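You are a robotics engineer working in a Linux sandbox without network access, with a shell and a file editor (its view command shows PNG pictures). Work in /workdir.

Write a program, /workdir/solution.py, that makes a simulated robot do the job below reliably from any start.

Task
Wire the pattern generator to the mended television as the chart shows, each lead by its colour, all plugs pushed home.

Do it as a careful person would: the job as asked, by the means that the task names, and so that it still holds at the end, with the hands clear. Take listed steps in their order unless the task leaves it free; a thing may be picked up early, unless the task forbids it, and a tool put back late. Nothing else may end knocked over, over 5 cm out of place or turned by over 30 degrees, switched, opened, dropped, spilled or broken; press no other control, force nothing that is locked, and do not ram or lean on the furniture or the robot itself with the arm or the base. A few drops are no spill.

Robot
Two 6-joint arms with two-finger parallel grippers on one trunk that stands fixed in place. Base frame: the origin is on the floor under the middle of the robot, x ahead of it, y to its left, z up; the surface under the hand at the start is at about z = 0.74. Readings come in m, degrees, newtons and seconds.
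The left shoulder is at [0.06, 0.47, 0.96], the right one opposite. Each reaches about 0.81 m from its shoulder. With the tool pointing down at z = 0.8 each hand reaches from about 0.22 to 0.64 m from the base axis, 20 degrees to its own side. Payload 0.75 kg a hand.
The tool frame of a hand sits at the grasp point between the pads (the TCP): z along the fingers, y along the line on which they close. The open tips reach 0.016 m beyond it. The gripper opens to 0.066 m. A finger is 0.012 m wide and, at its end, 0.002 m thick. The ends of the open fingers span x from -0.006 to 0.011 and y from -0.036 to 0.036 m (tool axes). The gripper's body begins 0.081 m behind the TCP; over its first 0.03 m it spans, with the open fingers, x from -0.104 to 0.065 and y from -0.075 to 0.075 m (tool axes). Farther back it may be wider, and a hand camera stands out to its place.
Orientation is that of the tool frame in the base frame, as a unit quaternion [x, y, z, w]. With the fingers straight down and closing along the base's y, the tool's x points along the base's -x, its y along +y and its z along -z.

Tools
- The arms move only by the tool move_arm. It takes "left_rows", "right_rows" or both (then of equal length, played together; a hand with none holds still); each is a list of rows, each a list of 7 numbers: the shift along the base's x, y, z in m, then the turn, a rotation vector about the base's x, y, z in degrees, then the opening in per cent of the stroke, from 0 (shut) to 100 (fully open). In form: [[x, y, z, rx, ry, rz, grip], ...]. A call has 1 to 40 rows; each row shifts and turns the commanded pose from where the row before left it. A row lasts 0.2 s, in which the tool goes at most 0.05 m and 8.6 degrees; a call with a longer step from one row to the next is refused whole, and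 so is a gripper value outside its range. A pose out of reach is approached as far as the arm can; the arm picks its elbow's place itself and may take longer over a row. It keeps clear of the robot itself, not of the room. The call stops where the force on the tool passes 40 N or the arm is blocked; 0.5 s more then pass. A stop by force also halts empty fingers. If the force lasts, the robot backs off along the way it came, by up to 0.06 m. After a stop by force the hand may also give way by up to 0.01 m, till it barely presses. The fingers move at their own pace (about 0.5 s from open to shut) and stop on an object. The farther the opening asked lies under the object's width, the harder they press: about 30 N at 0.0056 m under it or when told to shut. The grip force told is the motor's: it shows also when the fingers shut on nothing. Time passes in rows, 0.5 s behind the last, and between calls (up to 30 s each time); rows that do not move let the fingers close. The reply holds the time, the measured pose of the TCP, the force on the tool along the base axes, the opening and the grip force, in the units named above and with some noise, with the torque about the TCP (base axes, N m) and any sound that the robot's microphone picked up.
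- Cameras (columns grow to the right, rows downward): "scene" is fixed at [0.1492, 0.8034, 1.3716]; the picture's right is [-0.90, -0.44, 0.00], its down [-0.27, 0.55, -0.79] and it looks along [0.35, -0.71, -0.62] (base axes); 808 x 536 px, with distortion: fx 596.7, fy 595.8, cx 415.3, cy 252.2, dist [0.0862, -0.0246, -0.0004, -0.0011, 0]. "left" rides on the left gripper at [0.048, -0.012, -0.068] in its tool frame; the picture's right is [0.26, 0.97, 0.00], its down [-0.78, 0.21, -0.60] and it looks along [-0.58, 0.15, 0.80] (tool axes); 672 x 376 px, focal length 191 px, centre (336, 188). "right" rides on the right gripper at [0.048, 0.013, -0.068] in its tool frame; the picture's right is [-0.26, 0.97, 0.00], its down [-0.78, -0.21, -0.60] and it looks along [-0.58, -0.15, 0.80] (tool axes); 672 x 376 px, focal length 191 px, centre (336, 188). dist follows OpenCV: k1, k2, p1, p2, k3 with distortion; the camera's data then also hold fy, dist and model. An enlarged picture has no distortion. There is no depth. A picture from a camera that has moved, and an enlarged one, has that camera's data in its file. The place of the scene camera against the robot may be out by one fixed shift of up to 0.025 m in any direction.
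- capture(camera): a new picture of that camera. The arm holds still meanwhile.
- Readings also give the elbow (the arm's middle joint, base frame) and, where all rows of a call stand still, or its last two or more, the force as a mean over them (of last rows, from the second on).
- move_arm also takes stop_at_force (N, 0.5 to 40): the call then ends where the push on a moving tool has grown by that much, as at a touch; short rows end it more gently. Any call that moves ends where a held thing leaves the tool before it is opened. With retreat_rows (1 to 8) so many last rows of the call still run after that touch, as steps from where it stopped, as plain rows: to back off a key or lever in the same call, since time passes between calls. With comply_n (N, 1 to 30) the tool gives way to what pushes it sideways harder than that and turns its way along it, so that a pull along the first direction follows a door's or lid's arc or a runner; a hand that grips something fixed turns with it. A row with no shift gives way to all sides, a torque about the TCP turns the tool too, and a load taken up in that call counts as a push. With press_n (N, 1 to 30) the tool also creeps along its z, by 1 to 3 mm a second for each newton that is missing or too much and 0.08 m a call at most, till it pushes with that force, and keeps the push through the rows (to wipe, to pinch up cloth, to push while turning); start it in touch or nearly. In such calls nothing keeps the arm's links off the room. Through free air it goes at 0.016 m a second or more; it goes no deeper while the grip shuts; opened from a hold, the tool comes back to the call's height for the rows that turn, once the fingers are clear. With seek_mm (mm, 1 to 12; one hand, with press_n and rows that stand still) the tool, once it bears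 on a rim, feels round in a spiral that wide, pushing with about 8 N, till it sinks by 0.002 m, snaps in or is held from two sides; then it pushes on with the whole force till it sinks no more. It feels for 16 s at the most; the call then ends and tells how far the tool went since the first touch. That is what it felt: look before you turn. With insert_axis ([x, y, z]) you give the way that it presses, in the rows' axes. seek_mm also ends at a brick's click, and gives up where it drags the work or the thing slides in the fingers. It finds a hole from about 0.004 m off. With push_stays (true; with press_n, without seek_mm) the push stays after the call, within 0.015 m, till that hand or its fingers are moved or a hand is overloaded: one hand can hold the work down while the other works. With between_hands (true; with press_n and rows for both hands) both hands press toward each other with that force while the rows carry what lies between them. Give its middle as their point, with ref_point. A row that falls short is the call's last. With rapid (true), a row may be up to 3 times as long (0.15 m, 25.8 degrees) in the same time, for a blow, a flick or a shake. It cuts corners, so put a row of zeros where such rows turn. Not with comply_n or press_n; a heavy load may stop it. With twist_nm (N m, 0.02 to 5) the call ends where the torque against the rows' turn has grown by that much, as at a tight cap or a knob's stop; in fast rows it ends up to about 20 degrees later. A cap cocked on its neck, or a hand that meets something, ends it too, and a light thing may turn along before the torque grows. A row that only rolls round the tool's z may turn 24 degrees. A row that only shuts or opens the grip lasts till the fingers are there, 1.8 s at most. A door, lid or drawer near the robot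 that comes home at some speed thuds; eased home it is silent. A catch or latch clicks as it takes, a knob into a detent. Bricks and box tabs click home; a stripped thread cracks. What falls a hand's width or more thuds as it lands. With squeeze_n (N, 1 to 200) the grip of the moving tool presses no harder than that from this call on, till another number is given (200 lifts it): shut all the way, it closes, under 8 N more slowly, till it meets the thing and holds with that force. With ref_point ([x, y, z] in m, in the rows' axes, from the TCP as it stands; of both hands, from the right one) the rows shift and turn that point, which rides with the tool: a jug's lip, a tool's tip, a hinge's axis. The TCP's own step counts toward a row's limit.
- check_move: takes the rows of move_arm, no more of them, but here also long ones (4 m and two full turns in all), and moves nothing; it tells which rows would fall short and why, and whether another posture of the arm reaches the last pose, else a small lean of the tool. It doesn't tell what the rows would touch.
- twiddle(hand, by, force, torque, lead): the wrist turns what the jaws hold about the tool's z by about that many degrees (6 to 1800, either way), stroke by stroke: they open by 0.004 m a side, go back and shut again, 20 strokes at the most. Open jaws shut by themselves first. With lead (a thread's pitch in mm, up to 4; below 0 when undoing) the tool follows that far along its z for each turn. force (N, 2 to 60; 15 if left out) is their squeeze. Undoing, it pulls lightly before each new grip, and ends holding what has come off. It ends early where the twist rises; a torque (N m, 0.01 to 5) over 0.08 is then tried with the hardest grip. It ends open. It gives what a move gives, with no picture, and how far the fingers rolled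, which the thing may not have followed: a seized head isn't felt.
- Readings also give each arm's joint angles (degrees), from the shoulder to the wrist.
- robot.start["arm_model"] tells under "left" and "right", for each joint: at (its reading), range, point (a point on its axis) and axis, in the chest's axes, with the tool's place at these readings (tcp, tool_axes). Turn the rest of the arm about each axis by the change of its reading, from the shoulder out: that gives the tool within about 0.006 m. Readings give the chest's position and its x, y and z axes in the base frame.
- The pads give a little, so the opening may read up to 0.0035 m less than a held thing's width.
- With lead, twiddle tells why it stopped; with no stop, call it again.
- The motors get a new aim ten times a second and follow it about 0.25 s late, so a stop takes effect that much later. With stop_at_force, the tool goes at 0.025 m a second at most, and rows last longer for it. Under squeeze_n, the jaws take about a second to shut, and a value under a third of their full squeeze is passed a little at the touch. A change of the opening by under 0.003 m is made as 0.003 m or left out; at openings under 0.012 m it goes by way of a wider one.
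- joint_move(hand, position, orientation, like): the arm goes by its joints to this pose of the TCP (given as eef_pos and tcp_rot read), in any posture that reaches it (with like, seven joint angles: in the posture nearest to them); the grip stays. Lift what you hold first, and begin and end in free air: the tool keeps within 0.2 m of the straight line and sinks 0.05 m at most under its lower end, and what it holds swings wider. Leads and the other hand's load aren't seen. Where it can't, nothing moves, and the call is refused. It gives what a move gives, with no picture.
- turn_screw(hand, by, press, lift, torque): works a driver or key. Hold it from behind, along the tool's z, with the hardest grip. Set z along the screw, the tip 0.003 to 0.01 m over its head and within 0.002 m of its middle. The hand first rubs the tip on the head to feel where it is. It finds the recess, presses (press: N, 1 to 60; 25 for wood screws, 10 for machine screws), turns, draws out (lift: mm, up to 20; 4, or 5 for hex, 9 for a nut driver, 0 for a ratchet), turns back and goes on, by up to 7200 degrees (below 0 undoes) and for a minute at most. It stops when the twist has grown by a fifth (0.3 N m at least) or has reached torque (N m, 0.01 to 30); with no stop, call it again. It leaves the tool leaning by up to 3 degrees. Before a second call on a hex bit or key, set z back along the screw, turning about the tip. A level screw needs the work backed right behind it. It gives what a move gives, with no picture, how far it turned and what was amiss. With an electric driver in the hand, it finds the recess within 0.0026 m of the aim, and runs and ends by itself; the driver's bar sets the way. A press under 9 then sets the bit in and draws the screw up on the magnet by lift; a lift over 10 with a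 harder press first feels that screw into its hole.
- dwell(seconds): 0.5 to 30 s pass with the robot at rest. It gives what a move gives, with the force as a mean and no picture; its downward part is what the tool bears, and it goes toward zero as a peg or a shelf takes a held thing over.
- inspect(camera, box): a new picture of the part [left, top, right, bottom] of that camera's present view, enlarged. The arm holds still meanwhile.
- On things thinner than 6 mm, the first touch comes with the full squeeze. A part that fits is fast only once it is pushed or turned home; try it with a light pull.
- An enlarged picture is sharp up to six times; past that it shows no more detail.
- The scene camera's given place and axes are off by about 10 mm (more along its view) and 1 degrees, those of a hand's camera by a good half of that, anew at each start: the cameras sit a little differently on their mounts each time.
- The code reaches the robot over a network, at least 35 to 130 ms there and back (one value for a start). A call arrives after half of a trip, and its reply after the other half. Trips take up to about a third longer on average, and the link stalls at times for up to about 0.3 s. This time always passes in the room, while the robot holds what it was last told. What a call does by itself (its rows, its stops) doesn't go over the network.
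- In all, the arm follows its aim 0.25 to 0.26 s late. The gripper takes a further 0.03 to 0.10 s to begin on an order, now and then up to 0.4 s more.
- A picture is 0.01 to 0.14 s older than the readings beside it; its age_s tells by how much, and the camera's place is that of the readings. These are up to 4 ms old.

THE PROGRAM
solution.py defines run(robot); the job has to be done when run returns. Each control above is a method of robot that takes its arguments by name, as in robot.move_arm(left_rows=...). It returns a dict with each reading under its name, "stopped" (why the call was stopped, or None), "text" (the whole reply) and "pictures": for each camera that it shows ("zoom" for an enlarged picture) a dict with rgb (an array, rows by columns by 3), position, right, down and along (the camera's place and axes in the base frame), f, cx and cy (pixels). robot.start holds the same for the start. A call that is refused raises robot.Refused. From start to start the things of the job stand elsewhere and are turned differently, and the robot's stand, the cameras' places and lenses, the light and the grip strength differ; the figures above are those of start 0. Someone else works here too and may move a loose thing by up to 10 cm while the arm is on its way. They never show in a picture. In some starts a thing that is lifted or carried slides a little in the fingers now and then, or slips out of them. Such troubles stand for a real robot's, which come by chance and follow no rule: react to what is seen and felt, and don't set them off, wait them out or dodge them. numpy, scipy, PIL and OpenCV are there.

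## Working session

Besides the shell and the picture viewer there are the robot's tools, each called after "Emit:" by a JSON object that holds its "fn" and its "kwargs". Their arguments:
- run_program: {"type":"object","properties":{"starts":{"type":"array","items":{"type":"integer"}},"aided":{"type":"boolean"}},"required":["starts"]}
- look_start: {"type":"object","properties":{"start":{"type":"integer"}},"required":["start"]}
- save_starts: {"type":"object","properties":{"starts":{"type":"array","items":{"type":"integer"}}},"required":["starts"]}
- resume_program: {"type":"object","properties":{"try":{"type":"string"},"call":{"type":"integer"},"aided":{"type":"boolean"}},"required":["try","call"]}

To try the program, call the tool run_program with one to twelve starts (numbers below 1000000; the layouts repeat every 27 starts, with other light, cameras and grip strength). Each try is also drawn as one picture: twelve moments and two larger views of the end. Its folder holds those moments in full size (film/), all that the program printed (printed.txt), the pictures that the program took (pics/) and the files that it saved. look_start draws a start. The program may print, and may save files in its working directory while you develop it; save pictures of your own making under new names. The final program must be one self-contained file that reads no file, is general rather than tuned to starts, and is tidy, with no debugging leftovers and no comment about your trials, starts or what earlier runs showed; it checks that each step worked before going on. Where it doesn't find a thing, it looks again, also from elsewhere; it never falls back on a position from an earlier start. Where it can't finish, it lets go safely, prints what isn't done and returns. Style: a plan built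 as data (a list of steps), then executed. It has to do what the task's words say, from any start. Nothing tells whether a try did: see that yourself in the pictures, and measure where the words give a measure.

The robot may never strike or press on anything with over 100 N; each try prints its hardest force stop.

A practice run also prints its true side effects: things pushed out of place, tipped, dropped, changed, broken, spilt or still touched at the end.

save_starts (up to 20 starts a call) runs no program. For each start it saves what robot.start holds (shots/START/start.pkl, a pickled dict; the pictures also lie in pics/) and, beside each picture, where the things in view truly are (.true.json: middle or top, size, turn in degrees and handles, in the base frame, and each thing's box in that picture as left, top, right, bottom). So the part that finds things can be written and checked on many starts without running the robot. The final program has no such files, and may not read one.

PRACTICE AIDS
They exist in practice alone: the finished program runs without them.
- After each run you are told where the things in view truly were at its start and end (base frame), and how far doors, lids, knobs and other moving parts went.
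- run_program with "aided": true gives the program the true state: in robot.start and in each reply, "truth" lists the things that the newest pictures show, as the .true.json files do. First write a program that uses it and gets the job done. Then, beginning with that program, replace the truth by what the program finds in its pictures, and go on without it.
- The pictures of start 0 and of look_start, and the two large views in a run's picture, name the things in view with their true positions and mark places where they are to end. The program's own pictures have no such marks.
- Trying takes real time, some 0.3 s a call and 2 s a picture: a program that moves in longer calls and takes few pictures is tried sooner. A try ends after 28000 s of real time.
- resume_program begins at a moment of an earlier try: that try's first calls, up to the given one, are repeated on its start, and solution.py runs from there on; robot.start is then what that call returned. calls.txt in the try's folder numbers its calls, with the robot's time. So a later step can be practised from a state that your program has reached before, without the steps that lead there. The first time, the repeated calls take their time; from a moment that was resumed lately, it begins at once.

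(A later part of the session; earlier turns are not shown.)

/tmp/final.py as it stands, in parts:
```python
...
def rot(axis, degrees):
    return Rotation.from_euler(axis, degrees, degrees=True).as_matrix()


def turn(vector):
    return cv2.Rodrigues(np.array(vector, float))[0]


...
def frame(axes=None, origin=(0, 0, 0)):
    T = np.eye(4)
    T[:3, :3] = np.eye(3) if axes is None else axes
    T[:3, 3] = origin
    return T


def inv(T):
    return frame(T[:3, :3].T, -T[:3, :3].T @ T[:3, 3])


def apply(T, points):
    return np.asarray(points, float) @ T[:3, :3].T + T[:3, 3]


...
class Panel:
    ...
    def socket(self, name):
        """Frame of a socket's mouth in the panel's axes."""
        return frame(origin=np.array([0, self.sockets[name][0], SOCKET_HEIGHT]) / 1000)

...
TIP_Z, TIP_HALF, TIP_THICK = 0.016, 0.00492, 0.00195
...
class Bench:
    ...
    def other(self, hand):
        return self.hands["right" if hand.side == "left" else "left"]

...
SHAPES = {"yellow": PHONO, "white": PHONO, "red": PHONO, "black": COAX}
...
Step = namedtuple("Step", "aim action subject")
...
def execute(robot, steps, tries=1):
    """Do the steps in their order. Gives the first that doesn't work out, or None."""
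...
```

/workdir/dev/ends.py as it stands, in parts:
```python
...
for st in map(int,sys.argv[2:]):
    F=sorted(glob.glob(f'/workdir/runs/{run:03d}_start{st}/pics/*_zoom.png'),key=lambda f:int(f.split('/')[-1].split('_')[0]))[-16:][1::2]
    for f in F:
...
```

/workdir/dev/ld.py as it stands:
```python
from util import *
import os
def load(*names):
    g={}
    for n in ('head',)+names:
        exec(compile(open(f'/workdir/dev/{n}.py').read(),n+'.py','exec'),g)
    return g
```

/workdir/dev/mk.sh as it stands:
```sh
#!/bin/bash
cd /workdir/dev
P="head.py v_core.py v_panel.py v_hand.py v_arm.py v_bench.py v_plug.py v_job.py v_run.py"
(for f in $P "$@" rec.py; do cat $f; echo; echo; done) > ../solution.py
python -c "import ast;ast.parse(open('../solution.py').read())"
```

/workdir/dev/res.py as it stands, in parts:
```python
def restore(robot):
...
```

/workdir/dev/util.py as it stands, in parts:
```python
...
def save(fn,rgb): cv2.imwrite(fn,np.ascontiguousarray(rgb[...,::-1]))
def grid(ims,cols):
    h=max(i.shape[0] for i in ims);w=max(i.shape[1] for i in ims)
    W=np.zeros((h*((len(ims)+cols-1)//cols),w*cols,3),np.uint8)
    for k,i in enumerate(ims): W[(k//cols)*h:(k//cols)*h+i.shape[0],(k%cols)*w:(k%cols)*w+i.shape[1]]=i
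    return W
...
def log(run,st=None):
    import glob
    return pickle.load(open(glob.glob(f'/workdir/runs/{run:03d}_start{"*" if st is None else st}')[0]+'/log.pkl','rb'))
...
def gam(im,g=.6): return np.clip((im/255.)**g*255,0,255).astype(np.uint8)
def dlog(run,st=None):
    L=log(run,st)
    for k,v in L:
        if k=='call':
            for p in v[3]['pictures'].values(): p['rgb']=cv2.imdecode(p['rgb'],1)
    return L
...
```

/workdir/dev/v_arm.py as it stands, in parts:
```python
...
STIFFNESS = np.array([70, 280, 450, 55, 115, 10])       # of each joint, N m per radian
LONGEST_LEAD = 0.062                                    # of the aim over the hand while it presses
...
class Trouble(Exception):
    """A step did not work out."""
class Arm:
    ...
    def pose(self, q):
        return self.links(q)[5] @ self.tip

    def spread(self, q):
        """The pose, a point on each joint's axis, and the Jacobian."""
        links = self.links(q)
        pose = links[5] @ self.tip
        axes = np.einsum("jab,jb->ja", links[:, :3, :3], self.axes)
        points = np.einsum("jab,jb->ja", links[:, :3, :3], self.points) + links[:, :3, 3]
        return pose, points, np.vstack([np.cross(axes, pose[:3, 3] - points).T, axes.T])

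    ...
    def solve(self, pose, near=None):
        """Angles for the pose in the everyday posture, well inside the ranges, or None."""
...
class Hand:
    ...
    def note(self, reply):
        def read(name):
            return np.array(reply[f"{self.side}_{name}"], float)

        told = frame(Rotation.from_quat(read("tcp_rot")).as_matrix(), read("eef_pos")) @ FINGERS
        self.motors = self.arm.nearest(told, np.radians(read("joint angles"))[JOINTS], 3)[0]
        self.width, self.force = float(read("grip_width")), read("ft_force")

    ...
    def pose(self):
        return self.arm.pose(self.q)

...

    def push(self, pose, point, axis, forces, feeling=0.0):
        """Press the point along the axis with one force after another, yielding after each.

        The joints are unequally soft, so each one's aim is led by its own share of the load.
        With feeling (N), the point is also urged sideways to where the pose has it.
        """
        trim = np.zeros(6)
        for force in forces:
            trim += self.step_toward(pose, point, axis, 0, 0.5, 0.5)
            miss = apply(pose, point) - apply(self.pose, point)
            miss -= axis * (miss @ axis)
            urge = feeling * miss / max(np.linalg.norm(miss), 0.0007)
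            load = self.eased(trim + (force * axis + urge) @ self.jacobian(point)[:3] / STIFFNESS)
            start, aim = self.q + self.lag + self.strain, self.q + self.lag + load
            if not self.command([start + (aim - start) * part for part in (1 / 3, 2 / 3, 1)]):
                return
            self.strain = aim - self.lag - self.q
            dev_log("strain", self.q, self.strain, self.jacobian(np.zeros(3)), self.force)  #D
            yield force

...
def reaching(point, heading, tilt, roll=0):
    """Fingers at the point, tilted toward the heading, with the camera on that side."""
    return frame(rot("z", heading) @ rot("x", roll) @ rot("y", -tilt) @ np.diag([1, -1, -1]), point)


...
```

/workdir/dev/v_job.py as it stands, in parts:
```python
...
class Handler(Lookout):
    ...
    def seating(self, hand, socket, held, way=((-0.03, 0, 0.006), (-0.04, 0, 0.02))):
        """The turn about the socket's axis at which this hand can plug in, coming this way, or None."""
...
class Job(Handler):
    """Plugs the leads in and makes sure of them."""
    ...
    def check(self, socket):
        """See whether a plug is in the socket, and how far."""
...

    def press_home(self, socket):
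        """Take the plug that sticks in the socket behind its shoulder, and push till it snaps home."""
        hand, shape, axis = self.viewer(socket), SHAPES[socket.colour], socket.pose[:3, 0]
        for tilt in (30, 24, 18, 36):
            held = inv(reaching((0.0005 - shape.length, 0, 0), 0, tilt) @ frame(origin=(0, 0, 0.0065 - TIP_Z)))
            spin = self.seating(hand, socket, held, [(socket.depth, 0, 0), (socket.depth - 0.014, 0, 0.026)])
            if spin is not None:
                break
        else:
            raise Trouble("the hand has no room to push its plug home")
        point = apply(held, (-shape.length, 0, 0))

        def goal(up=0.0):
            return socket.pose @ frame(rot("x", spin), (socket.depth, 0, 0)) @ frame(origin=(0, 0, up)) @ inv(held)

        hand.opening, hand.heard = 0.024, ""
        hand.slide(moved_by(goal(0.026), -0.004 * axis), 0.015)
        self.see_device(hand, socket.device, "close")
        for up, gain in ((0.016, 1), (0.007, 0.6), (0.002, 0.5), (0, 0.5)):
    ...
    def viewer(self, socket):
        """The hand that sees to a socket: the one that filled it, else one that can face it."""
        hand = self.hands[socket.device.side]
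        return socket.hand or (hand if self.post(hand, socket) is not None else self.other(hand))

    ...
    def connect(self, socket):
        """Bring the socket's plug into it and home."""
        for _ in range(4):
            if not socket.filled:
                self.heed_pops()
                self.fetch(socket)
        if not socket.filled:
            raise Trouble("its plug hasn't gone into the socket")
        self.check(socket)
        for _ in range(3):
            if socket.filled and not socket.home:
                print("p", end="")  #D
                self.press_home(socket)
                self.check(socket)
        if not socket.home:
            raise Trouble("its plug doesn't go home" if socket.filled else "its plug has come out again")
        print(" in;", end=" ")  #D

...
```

View /tmp/o1.png

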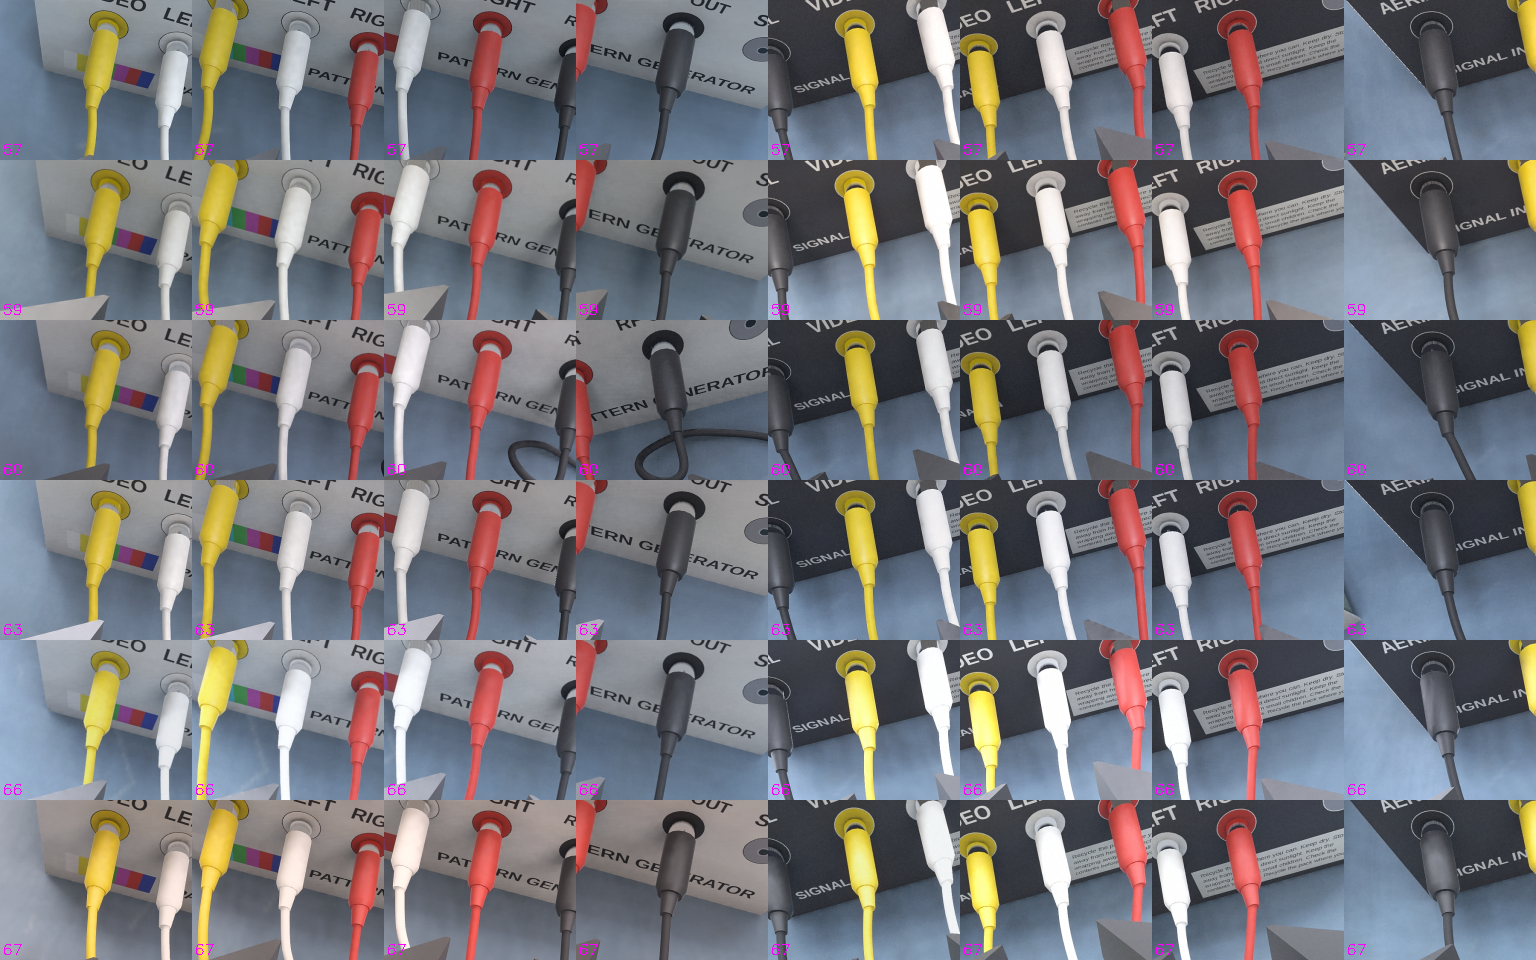

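View /tmp/o.png

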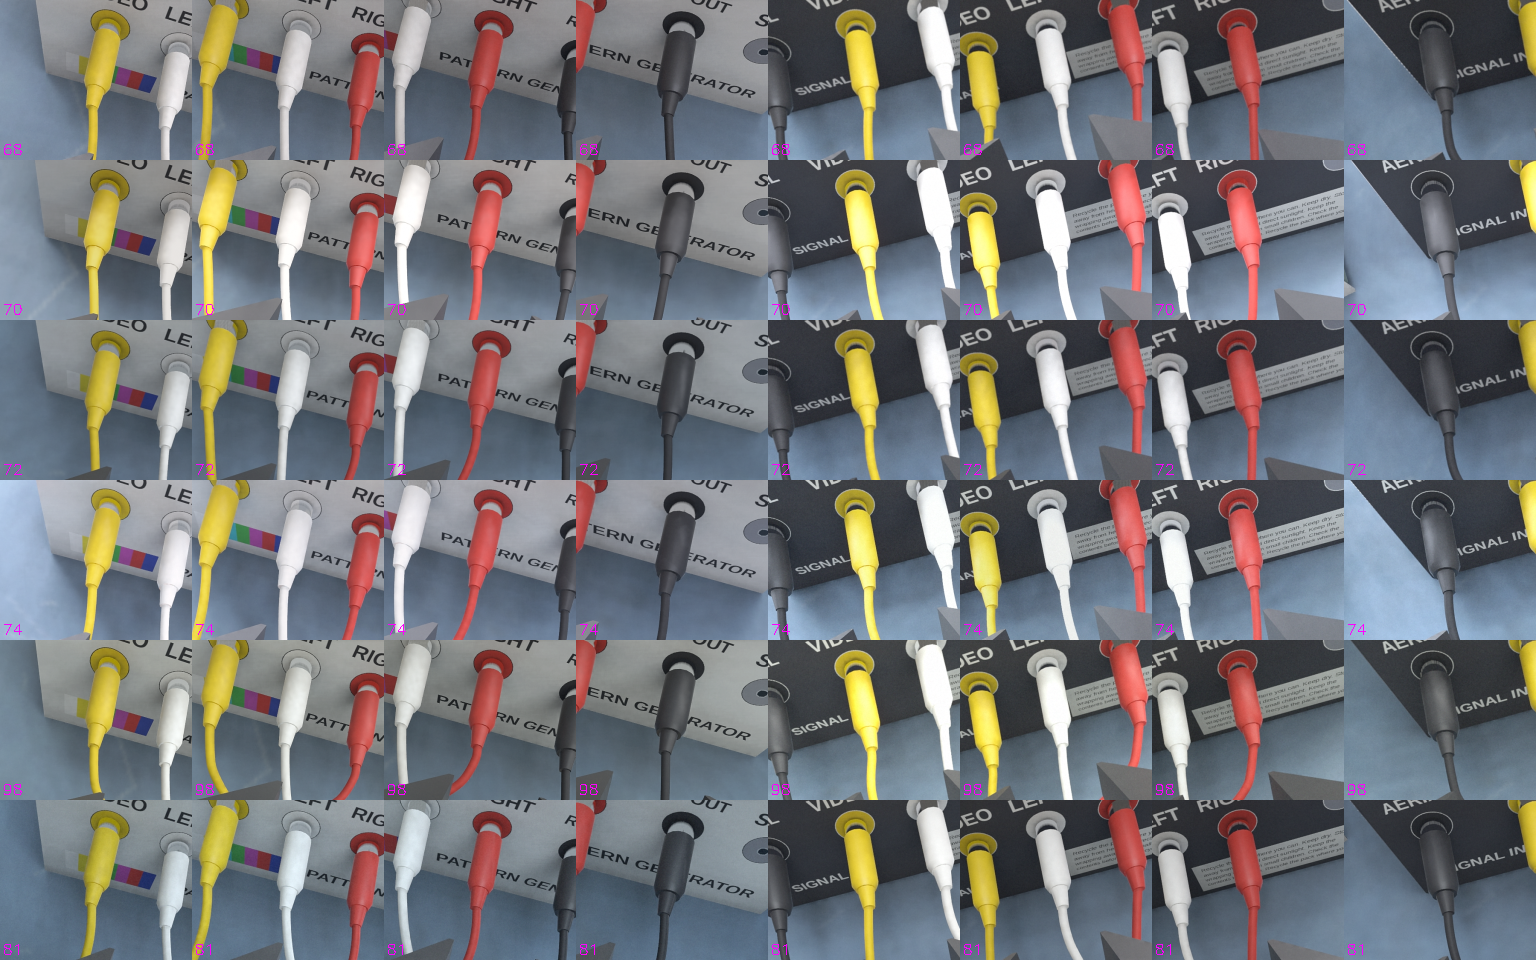

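View /workdir/runs/042_start72/film.png

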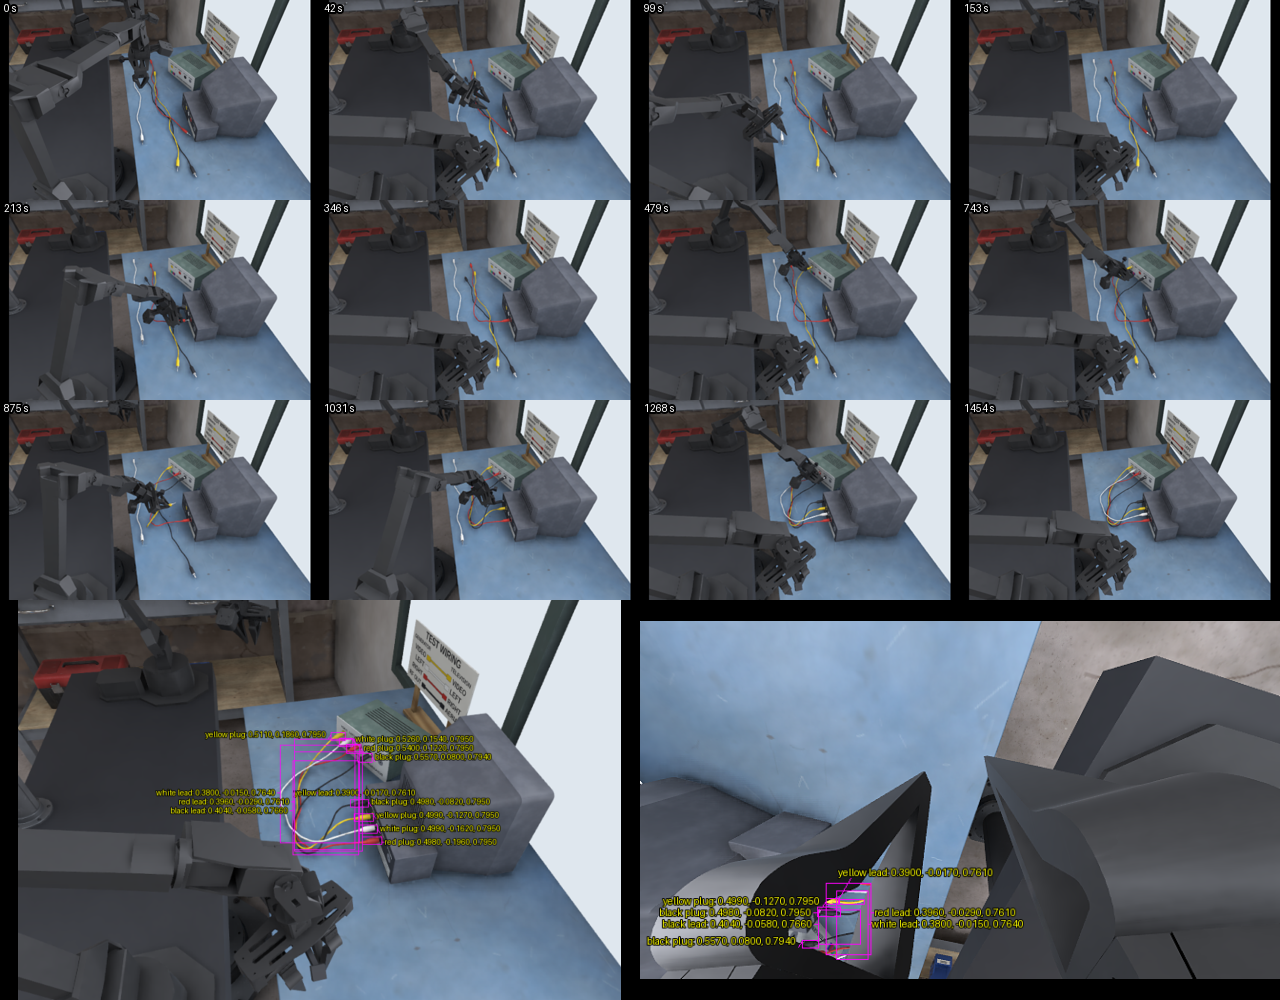

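```bash
cd /workdir/dev && cat > seq.py <<'E'
# pictures of a try between two robot times
from util import *
import sys,glob
run,st,a,b=map(int,sys.argv[1:5]); step=int(sys.argv[5]) if len(sys.argv)>5 else 1
d=f'/workdir/runs/{run:03d}_start{st}'
C=[l.split() for l in open(d+'/calls.txt')]; P=[(int(c[0]),float(c[1])) for c in C if c[3] in('inspect','capture')]
F=sorted([f for f in glob.glob(d+'/pics/*.png') if not f.split('/')[-1].startswith('000')],key=lambda f:int(f.split('/')[-1].split('_')[0]))
print(len(P),len(F)); ims=[]
for (n,t),f in list(zip(P,F)):
    if a<=t<=b:
        im=cv2.resize(gam(cv2.imread(f)[...,::-1],.75),(256,143),interpolation=cv2.INTER_AREA); cv2.putText(im,'%d %.0fs'%(n,t),(2,12),0,.45,(255,0,255),1); ims.append(im)
ims=ims[::step]; print(len(ims)); save('/tmp/o.png',grid(ims[:42],6))
E
python seq.py 42 72 520 800
```

```text
244 244
38
```

View /tmp/o.png

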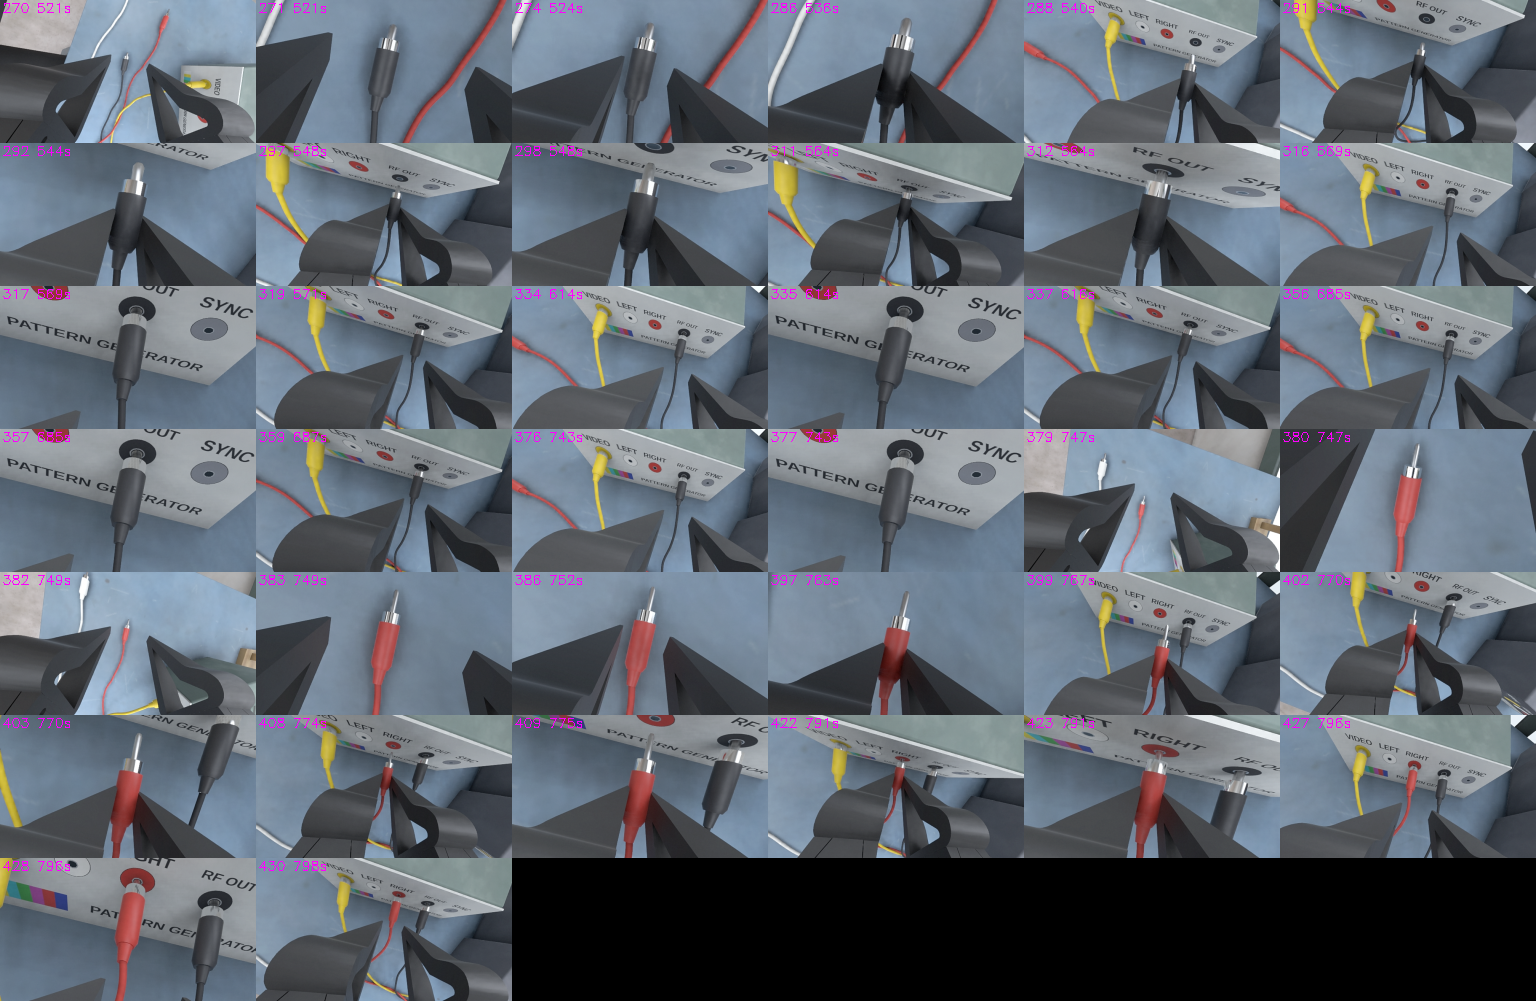

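```bash
cd /workdir/dev && python seq.py 42 72 1255 1425
```

```text
244 244
30
```

View /tmp/o.png

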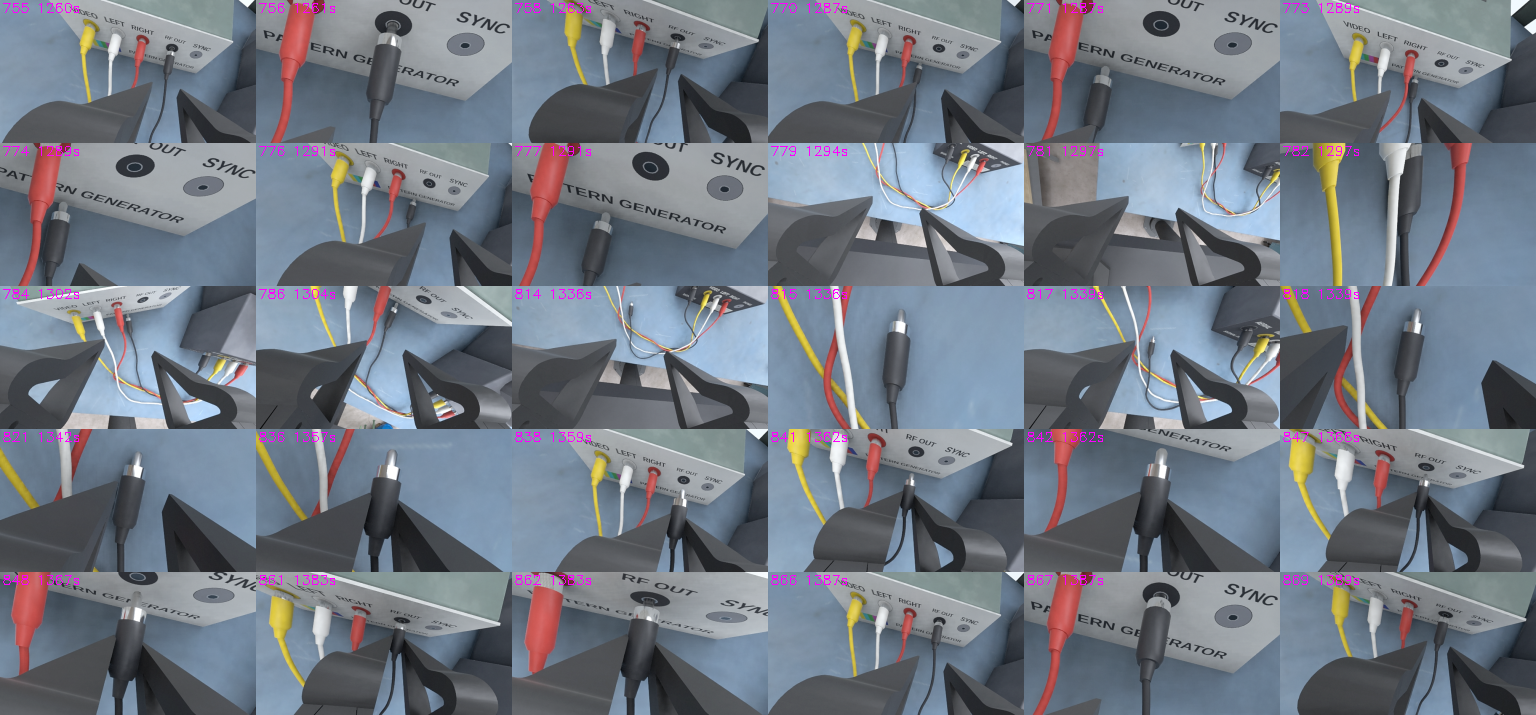

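```bash
cd /workdir/dev && cat > t_lim.py <<'E'
from ld import *
import glob,re,pickle
g=load('v_core','v_panel','v_hand','v_arm','v_bench','v_plug','v_job'); globals().update(g)
class R:
    def __init__(s,start): s.start=start
rows=[]
for d in sorted(glob.glob('/workdir/runs/04[01]_*'))+sorted(glob.glob('/workdir/runs/038_*')):
    run,st=map(int,re.findall(r'(\d+)_start(\d+)',d)[0]); cur=None; L=log(run,st)
    b=Job(R([v for k,v in L if k=='start'][0]))
    for k,v in L:
        if k=='call':
            n,name,kw,r=v
            if name=='move_arm':
                for h in b.hands.values():
                    if h.side+'_rows' in kw: h.note(r); hand=h
        elif k=='note':
            if v[0]=='mount': b.hands[v[1]].mount=v[2][0]
            if v[0]=='adjust':
                for h,o in zip(b.hands.values(),np.radians(v[1]).reshape(2,6)): h.offsets=o
                for nme,p in v[3].items(): b.devices[nme].pose=p
            if v[0]=='say' and v[1]=='regrip':
                s=min(b.sockets,key=lambda s:np.linalg.norm(apply(s.pose,(-.045,0,0))-hand.pose[:3,3]))
                inward=rot("z",-80*s.device.panel.socket(s.name)[1,3]); ax=(s.pose[:3,:3]@inward)[:,0]
                lim={}
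                for h in b.hands.values():
                    shape=SHAPES[s.colour]; lim[h.side]=0
                    for tilt in (30,24,18,36):
                        held=inv(reaching((0.0005-shape.length,0,0),0,tilt)@frame(origin=(0,0,0.0065-TIP_Z)))
                        spin=b.seating(h,s,held,[(.005,0,0),(-.009,0,.026)])
                        if spin is not None:
                            q=h.arm.solve(s.pose@frame(rot('x',spin),(.005,0,0))@inv(held)); J=h.arm.spread(q)[2][:3]
                            lim[h.side]=LONGEST_LEAD/np.linalg.norm(J@(ax@J/STIFFNESS)); break
                cur=[run,st,n,s.colour[0]+s.device.name[0]+hand.side[0],round(lim[hand.side],1),round(lim[b.other(hand).side],1),0,0,False]; rows.append(cur)
            if v[0]=='push' and len(v)>6 and cur: cur[6]=v[1]; cur[7]+=1; cur[8]='snap' in v[3]
pickle.dump(rows,open('/tmp/lim.pkl','wb'))
for r in rows:
    if not r[8] or r[6]>=17: print(*r)
A=np.array([(r[4],r[5],r[6],r[7],r[8]) for r in rows],float)
for lo,hi in((0,11),(11,13),(13,15),(15,18),(18,22),(22,99)):
    B=A[(A[:,0]>=lo)&(A[:,0]<hi)]
    if len(B): print(lo,hi,len(B),'fail',int((B[:,4]==0).sum()),'bouts %.1f'%B[:,3].mean(),'other better',int((B[:,1]>B[:,0]+2).sum()),'other none',int((B[:,1]==0).sum()))
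E
python t_lim.py
```

```text
40 46 762 ygl 37.7 0 17 15 True
40 49 181 rgl 19.0 0 21 19 False
40 49 306 rtr 20.5 11.5 17 13 True
40 50 631 ygl 42.4 0 17 13 True
40 52 259 bgl 18.2 11.9 21 19 False
40 54 130 ytr 17.1 12.3 19 12 True
40 54 228 rgl 16.9 0 17 15 True
40 54 559 bgl 13.8 16.8 5 1 False
40 54 573 bgl 13.8 16.8 15 6 False
40 71 729 wtr 31.7 0 17 11 True
41 58 219 rgl 27.4 0 17 10 True
41 58 290 wtr 29.6 0 15 6 False
41 58 310 wtr 29.6 0 17 16 True
41 62 123 rgl 43.3 0 17 10 True
41 62 549 wgl 56.3 0 15 12 False
41 69 427 wgl 23.5 0 17 11 True
41 73 138 bgr 11.8 17.6 21 10 False
41 73 161 bgr 11.8 17.6 21 13 False
41 73 187 bgr 11.8 17.6 21 14 False
41 73 263 ytr 21.9 0 19 16 True
41 75 552 wgl 23.4 9.7 21 18 True
41 79 411 wtr 37.3 0 17 12 True
38 28 293 rtr 40.3 0 17 10 True
38 32 396 rgl 22.5 0 17 12 True
38 32 714 wgl 27.6 0 17 12 True
38 33 473 ygl 18.7 11.0 15 9 False
38 39 706 btr 15.9 14.1 17 9 True
38 41 504 ygl 29.8 0 19 15 True
0 11 1 fail 0 bouts 3.0 other better 1 other none 0
11 13 11 fail 3 bouts 6.5 other better 11 other none 0
13 15 24 fail 2 bouts 6.0 other better 4 other none 1
15 18 43 fail 0 bouts 5.3 other better 0 other none 9
18 22 55 fail 3 bouts 6.9 other better 0 other none 28
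22 99 126 fail 2 bouts 6.5 other better 0 other none 111
```

```bash
cd /workdir/dev && cp /workdir/solution.py /workdir/dev/final_042.py && python - <<'E'
def sub(fn,*pairs):
    s=open(fn).read()
    for a,b in pairs:
        assert s.count(a)==1,(fn,a,s.count(a))
        s=s.replace(a,b)
    open(fn,'w').write(s)
sub('v_arm.py',('''    def push(self, pose, point, axis, forces, feeling=0.0):
''','''    def hardest_push(self, pose, axis):
        """The force with which the hand can press along the axis at this pose, before its leads are cut back."""
        levers = self.arm.spread(self.arm.solve(pose))[2][:3]
        return LONGEST_LEAD / np.linalg.norm(levers @ (axis @ levers / STIFFNESS))

    def push(self, pose, point, axis, forces, feeling=0.0):
'''))
sub('v_job.py',('''    def press_home(self, socket):
        """Take the plug that sticks in the socket behind its shoulder, and push till it snaps home."""
        hand, shape, axis = self.viewer(socket), SHAPES[socket.colour], socket.pose[:3, 0]
        for tilt in (30, 24, 18, 36):
            held = inv(reaching((0.0005 - shape.length, 0, 0), 0, tilt) @ frame(origin=(0, 0, 0.0065 - TIP_Z)))
            spin = self.seating(hand, socket, held, [(socket.depth, 0, 0), (socket.depth - 0.014, 0, 0.026)])
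            if spin is not None:
                break
        else:
            raise Trouble("the hand has no room to push its plug home")
''','''    def behind(self, hand, socket):
        """How the hand can push the plug that sticks in the socket: its hardest force, the hold and the turn."""
        shape = SHAPES[socket.colour]
        for tilt in (30, 24, 18, 36):
            held = inv(reaching((0.0005 - shape.length, 0, 0), 0, tilt) @ frame(origin=(0, 0, 0.0065 - TIP_Z)))
            spin = self.seating(hand, socket, held, [(socket.depth, 0, 0), (socket.depth - 0.014, 0, 0.026)])
            if spin is not None:
                pose = socket.pose @ frame(rot("x", spin), (shape.pin + 0.002, 0, 0)) @ inv(held)
                return hand.hardest_push(pose, socket.pose[:3, 0]), held, spin
        return 0.0, None, None

    def pusher(self, socket):
        """The hand to push a plug home: the one that put it in, unless that is weak there and the other less so."""
        hand = self.viewer(socket)
        own, others = (self.behind(each, socket)[0] for each in (hand, self.other(hand)))
        if own < 15 and others > own + 2: print("swap", round(own), round(others), end=" ")  #D
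        return self.other(hand) if own < 15 and others > own + 2 else hand

    def press_home(self, socket):
        """Take the plug that sticks in the socket behind its shoulder, and push till it snaps home."""
        hand, shape, axis = self.viewer(socket), SHAPES[socket.colour], socket.pose[:3, 0]
        _, held, spin = self.behind(hand, socket)
        if held is None:
            raise Trouble("the hand has no room to push its plug home")
'''),('''            raise Trouble("its plug hasn't gone into the socket")
        self.check(socket)
''','''            raise Trouble("its plug hasn't gone into the socket")
        if not socket.snapped:
            socket.hand = self.pusher(socket)
        self.check(socket)
'''),('''"""The hand that sees to a socket: the one that filled it, else one that can face it."""''','''"""The hand that sees to a socket: the one that worked at it last, else one that can face it."""'''))
E
python final.py /tmp/final.py; cat mkres.py res.py e18.py; sed -n 124,131p ../runs/041_start73/calls.txt
```

```text
2313 lines
# mkres.py run start call ... : store the program's state at these calls for resume_program
from replay import *
import sys,os
def plain(b):
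    S={'hands':{s:{k:getattr(h,k) for k in('offsets','lag','strain','mount','opening','heard')} for s,h in b.hands.items()},
       'devices':{n:(d.pose,d.moves) for n,d in b.devices.items()},
       'sockets':[{k:(v.side if k=='hand' and v else v) for k,v in s.__dict__.items() if k not in('device','name','colour')} for s in b.sockets],
       'loose':[(p.colour,p.pose) for p in b.loose]}
    return S
if __name__=='__main__':
    run,st=int(sys.argv[1]),int(sys.argv[2]); os.makedirs('states',exist_ok=True)
    L=log(run,st); start=[v for k,v in L if k=='start'][0]; calls=[v for k,v in L if k=='call']
    for c in map(int,sys.argv[3:]):
        g,b=replay(run,st,c,hook=lambda g:g.update(print=lambda *a,**k:None)); S=plain(b); S['start']=start
        last=[v for v in calls[:c] if v[1]=='move_arm'][-1]; S['last']={k:v for k,v in last[3].items() if k!='pictures'}
        S['name']=(run,st,c)
        pickle.dump(S,open('states/%d_%d_%d.pkl'%(run,st,c),'wb')); print('\nsaved',c,calls[c-1][1])
def restore(robot):
    import pickle,glob
    now=robot.start; t=now.get('t')
    Ss=[pickle.load(open(f,'rb')) for f in glob.glob('/workdir/dev/states/*_*.pkl')]
    def off(S): return sum(np.abs(np.array(S['last'][k])-now[k]).sum() for k in('left_eef_pos','right_eef_pos'))+abs(S['last']['t']-t)/3000
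    S=min(Ss,key=off); assert off(S)<0.02,off(S)
    robot.start=S['start']; b=Job(robot)
    for s,d in S['hands'].items(): b.hands[s].__dict__.update(d); b.hands[s].note(now if 'left_tcp_rot' in now else S['last'])
    for n,(p,m) in S['devices'].items(): b.devices[n].pose,b.devices[n].moves=p,m
    for s,d in zip(b.sockets,S['sockets']): s.__dict__.update(d); s.hand=b.hands.get(s.hand)
    b.loose=[Plug(c,p) for c,p in S['loose']]
    print(S['name'],t)
    return b
def run(robot):
    job=restore(robot)
    for s in job.sockets: s.setbacks=min(s.setbacks,2)
    while failed := execute(robot, wiring(job)):
        failed.subject.setbacks += 1
    print([str(socket) for socket in job.sockets if not socket.home])
124 229.5 s move_arm
125 229.6 s inspect
126 230.0 s inspect
127 231.5 s move_arm
128 233.3 s move_arm
129 235.0 s move_arm
130 235.1 s inspect
131 235.5 s inspect
```

```bash
cd /workdir/dev && python mkres.py 41 73 128 && cat > e19.py <<'E'
def run(robot):
    job=restore(robot)
    s=[s for s in job.sockets if s.filled and not s.home]
    execute(robot,[Step(f"connect {x}",job.connect,x) for x in s])
    print([(str(x),x.home,x.depth) for x in s])
E
./mk.sh res.py e19.py
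```

```text
saved 128 move_arm
```

Emit:
{"fn": "resume_program", "kwargs": {"try": "041_start73", "call": 128}}

```text
start 73: the program ran to its end; ended at 568 s after 86 calls; force stops 0; side effects: none; picture: runs/043_start73/film.png
truly, at the start (base frame, m): yellow lead middle [0.359, -0.033, 0.743]; yellow plug middle [0.339, 0.256, 0.746], turned 4.0 degrees; yellow plug middle [0.392, -0.319, 0.746], turned -150.0 degrees; white lead middle [0.287, -0.114, 0.742]; white plug middle [0.321, 0.175, 0.746], turned -7.0 degrees; white plug middle [0.254, -0.403, 0.746], turned -9.0 degrees; red lead middle [0.408, -0.117, 0.743]; red plug middle [0.399, 0.173, 0.746], turned 0.0 degrees; red plug middle [0.412, -0.407, 0.746], turned -177.0 degrees; black lead middle [0.38, -0.227, 0.742]; black plug middle [0.442, 0.052, 0.747], turned -14.0 degrees; black plug middle [0.315, -0.506, 0.747], turned -13.0 degrees; mended television middle [0.608, -0.283, 0.862], turned -107.0 degrees; pattern generator middle [0.597, 0.033, 0.788], turned -102.0 degrees
truly, at the end (base frame, m): yellow lead middle [0.359, -0.033, 0.743]; yellow plug middle [0.338, 0.256, 0.746], turned 4.0 degrees; yellow plug middle [0.392, -0.319, 0.746], turned -158.0 degrees; white lead middle [0.287, -0.114, 0.742]; white plug middle [0.321, 0.175, 0.746], turned -7.0 degrees; white plug middle [0.254, -0.403, 0.746], turned -9.0 degrees; red lead middle [0.406, -0.117, 0.743]; red plug middle [0.4, 0.173, 0.746], turned -180.0 degrees; red plug middle [0.413, -0.407, 0.746], turned 3.0 degrees; black lead middle [0.457, -0.139, 0.763]; black plug middle [0.506, -0.002, 0.794], turned 78.0 degrees; black plug middle [0.351, -0.383, 0.747], turned -22.0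 degrees; pattern generator middle [0.606, 0.026, 0.788], turned -96.0 degrees; wiring chart middle [0.747, 0.093, 0.88], turned -87.0 degrees; mended television middle [0.608, -0.283, 0.862], turned -107.0 degrees; green battery pack middle [0.452, -0.79, 0.749], turned -95.0 degrees
truly, parts that move: brown flat box lid flap turns from 90 (shut) to 0 (open) degrees: 0 at the start, 0 to 0 on the way, 0 at the end
(41, 73, 128) 233.3
swap 11 19 p21p19p21Could not connect the black lead in RF OUT of the generator: its plug doesn't go home.
[('the black lead in RF OUT of the generator', np.False_, np.float64(0.00559923471288264))]
cpu 3
```

```bash
cd /workdir/dev; python final.py /tmp/final.py; python - <<'E'
from util import *
ims=[]
for run,st,want in((41,73,(126,131,154,180,207,713,732)),(43,73,None)):
    prev=None
    for k,v in dlog(run,st):
        if k=='call':
            n=v[0]
            if v[3]['pictures']: prev=list(v[3]['pictures'].values())[0]['rgb']
            if want and n in want: im=cv2.resize(gam(prev,.7),(504,282)); cv2.putText(im,'%d:%d'%(run,n),(4,20),0,.7,(255,0,255),2); ims.append(im)
        elif k=='note' and not want and v[0]=='say' and v[1]=='check' and len(ims)<9:
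            im=cv2.resize(gam(prev,.7),(504,282)); cv2.putText(im,'%d:%d'%(run,n),(4,20),0,.7,(255,0,255),2); ims.append(im)
save('/tmp/o.png',grid(ims,3))
E
```

```text
2313 lines
```

View /tmp/o.png

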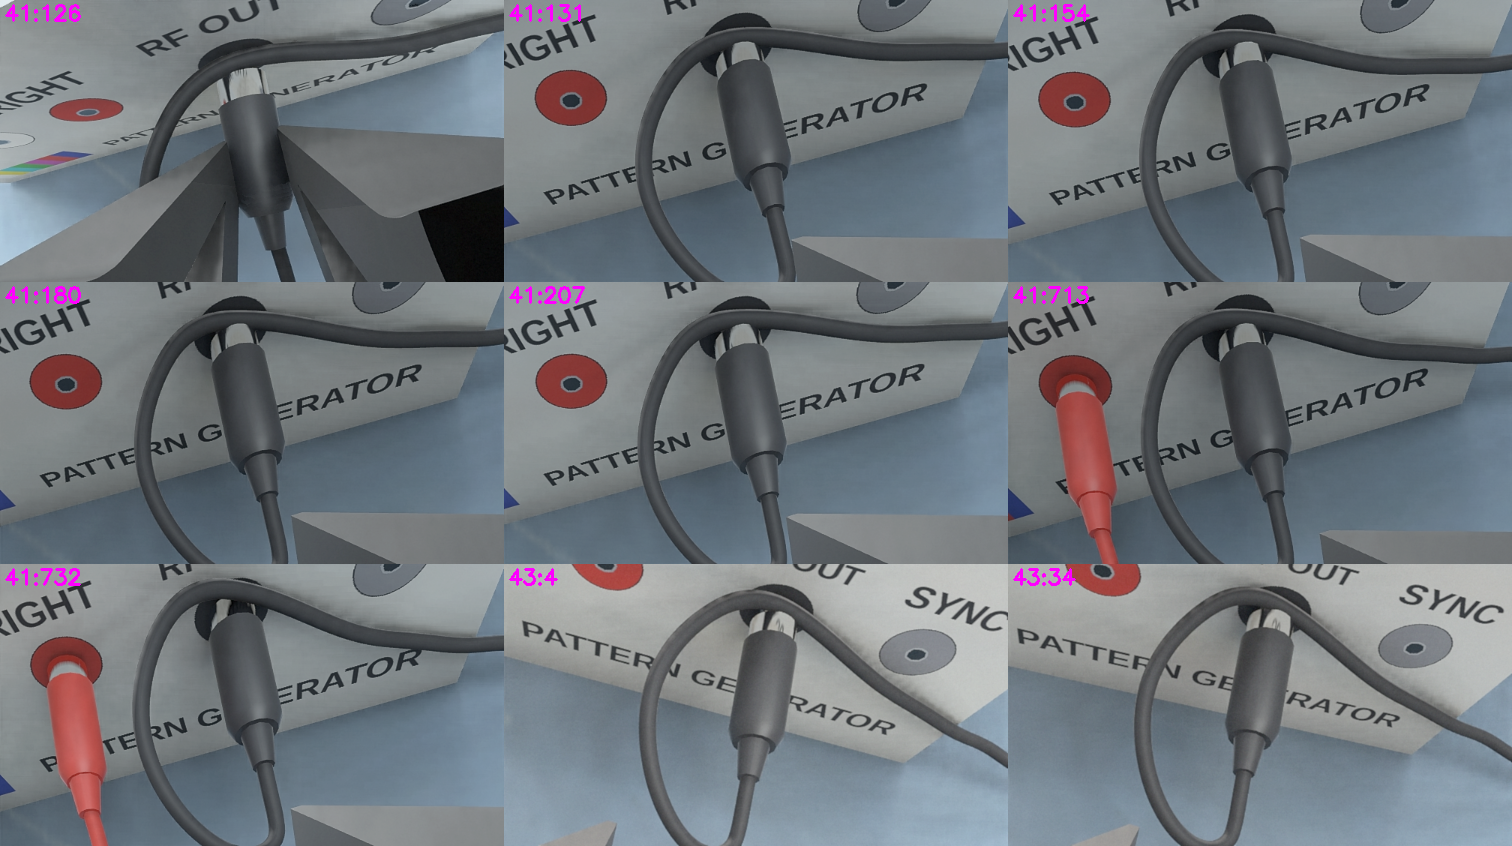

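```bash
cd /workdir/dev && cp v_job.py v_job_swap.txt && cp v_arm.py v_arm_swap.txt && python - <<'E'
import re
s=open('v_arm.py').read()
a=s.index('    def hardest_push'); b=s.index('    def push(self')
open('v_arm.py','w').write(s[:a]+s[b:])
s=open('v_job.py').read()
a=s.index('    def behind(self'); b=s.index('        point = apply(held, (-shape.length, 0, 0))')
f=open('final_042.py').read(); c=f.index('    def press_home(self'); d=f.index('        point = apply(held, (-shape.length, 0, 0))')
s=s[:a]+f[c:d]+s[b:]
s=s.replace('''        if not socket.snapped:
            socket.hand = self.pusher(socket)
''','').replace("the one that worked at it last, else","the one that filled it, else")
open('v_job.py','w').write(s)
E
python final.py /tmp/final.py; cmp /tmp/final.py final_042.py && echo same; cp final_042.py ../solution.py; python seq.py 42 98 150 1250 6
```

```text
2293 lines
same
246 246
32
```

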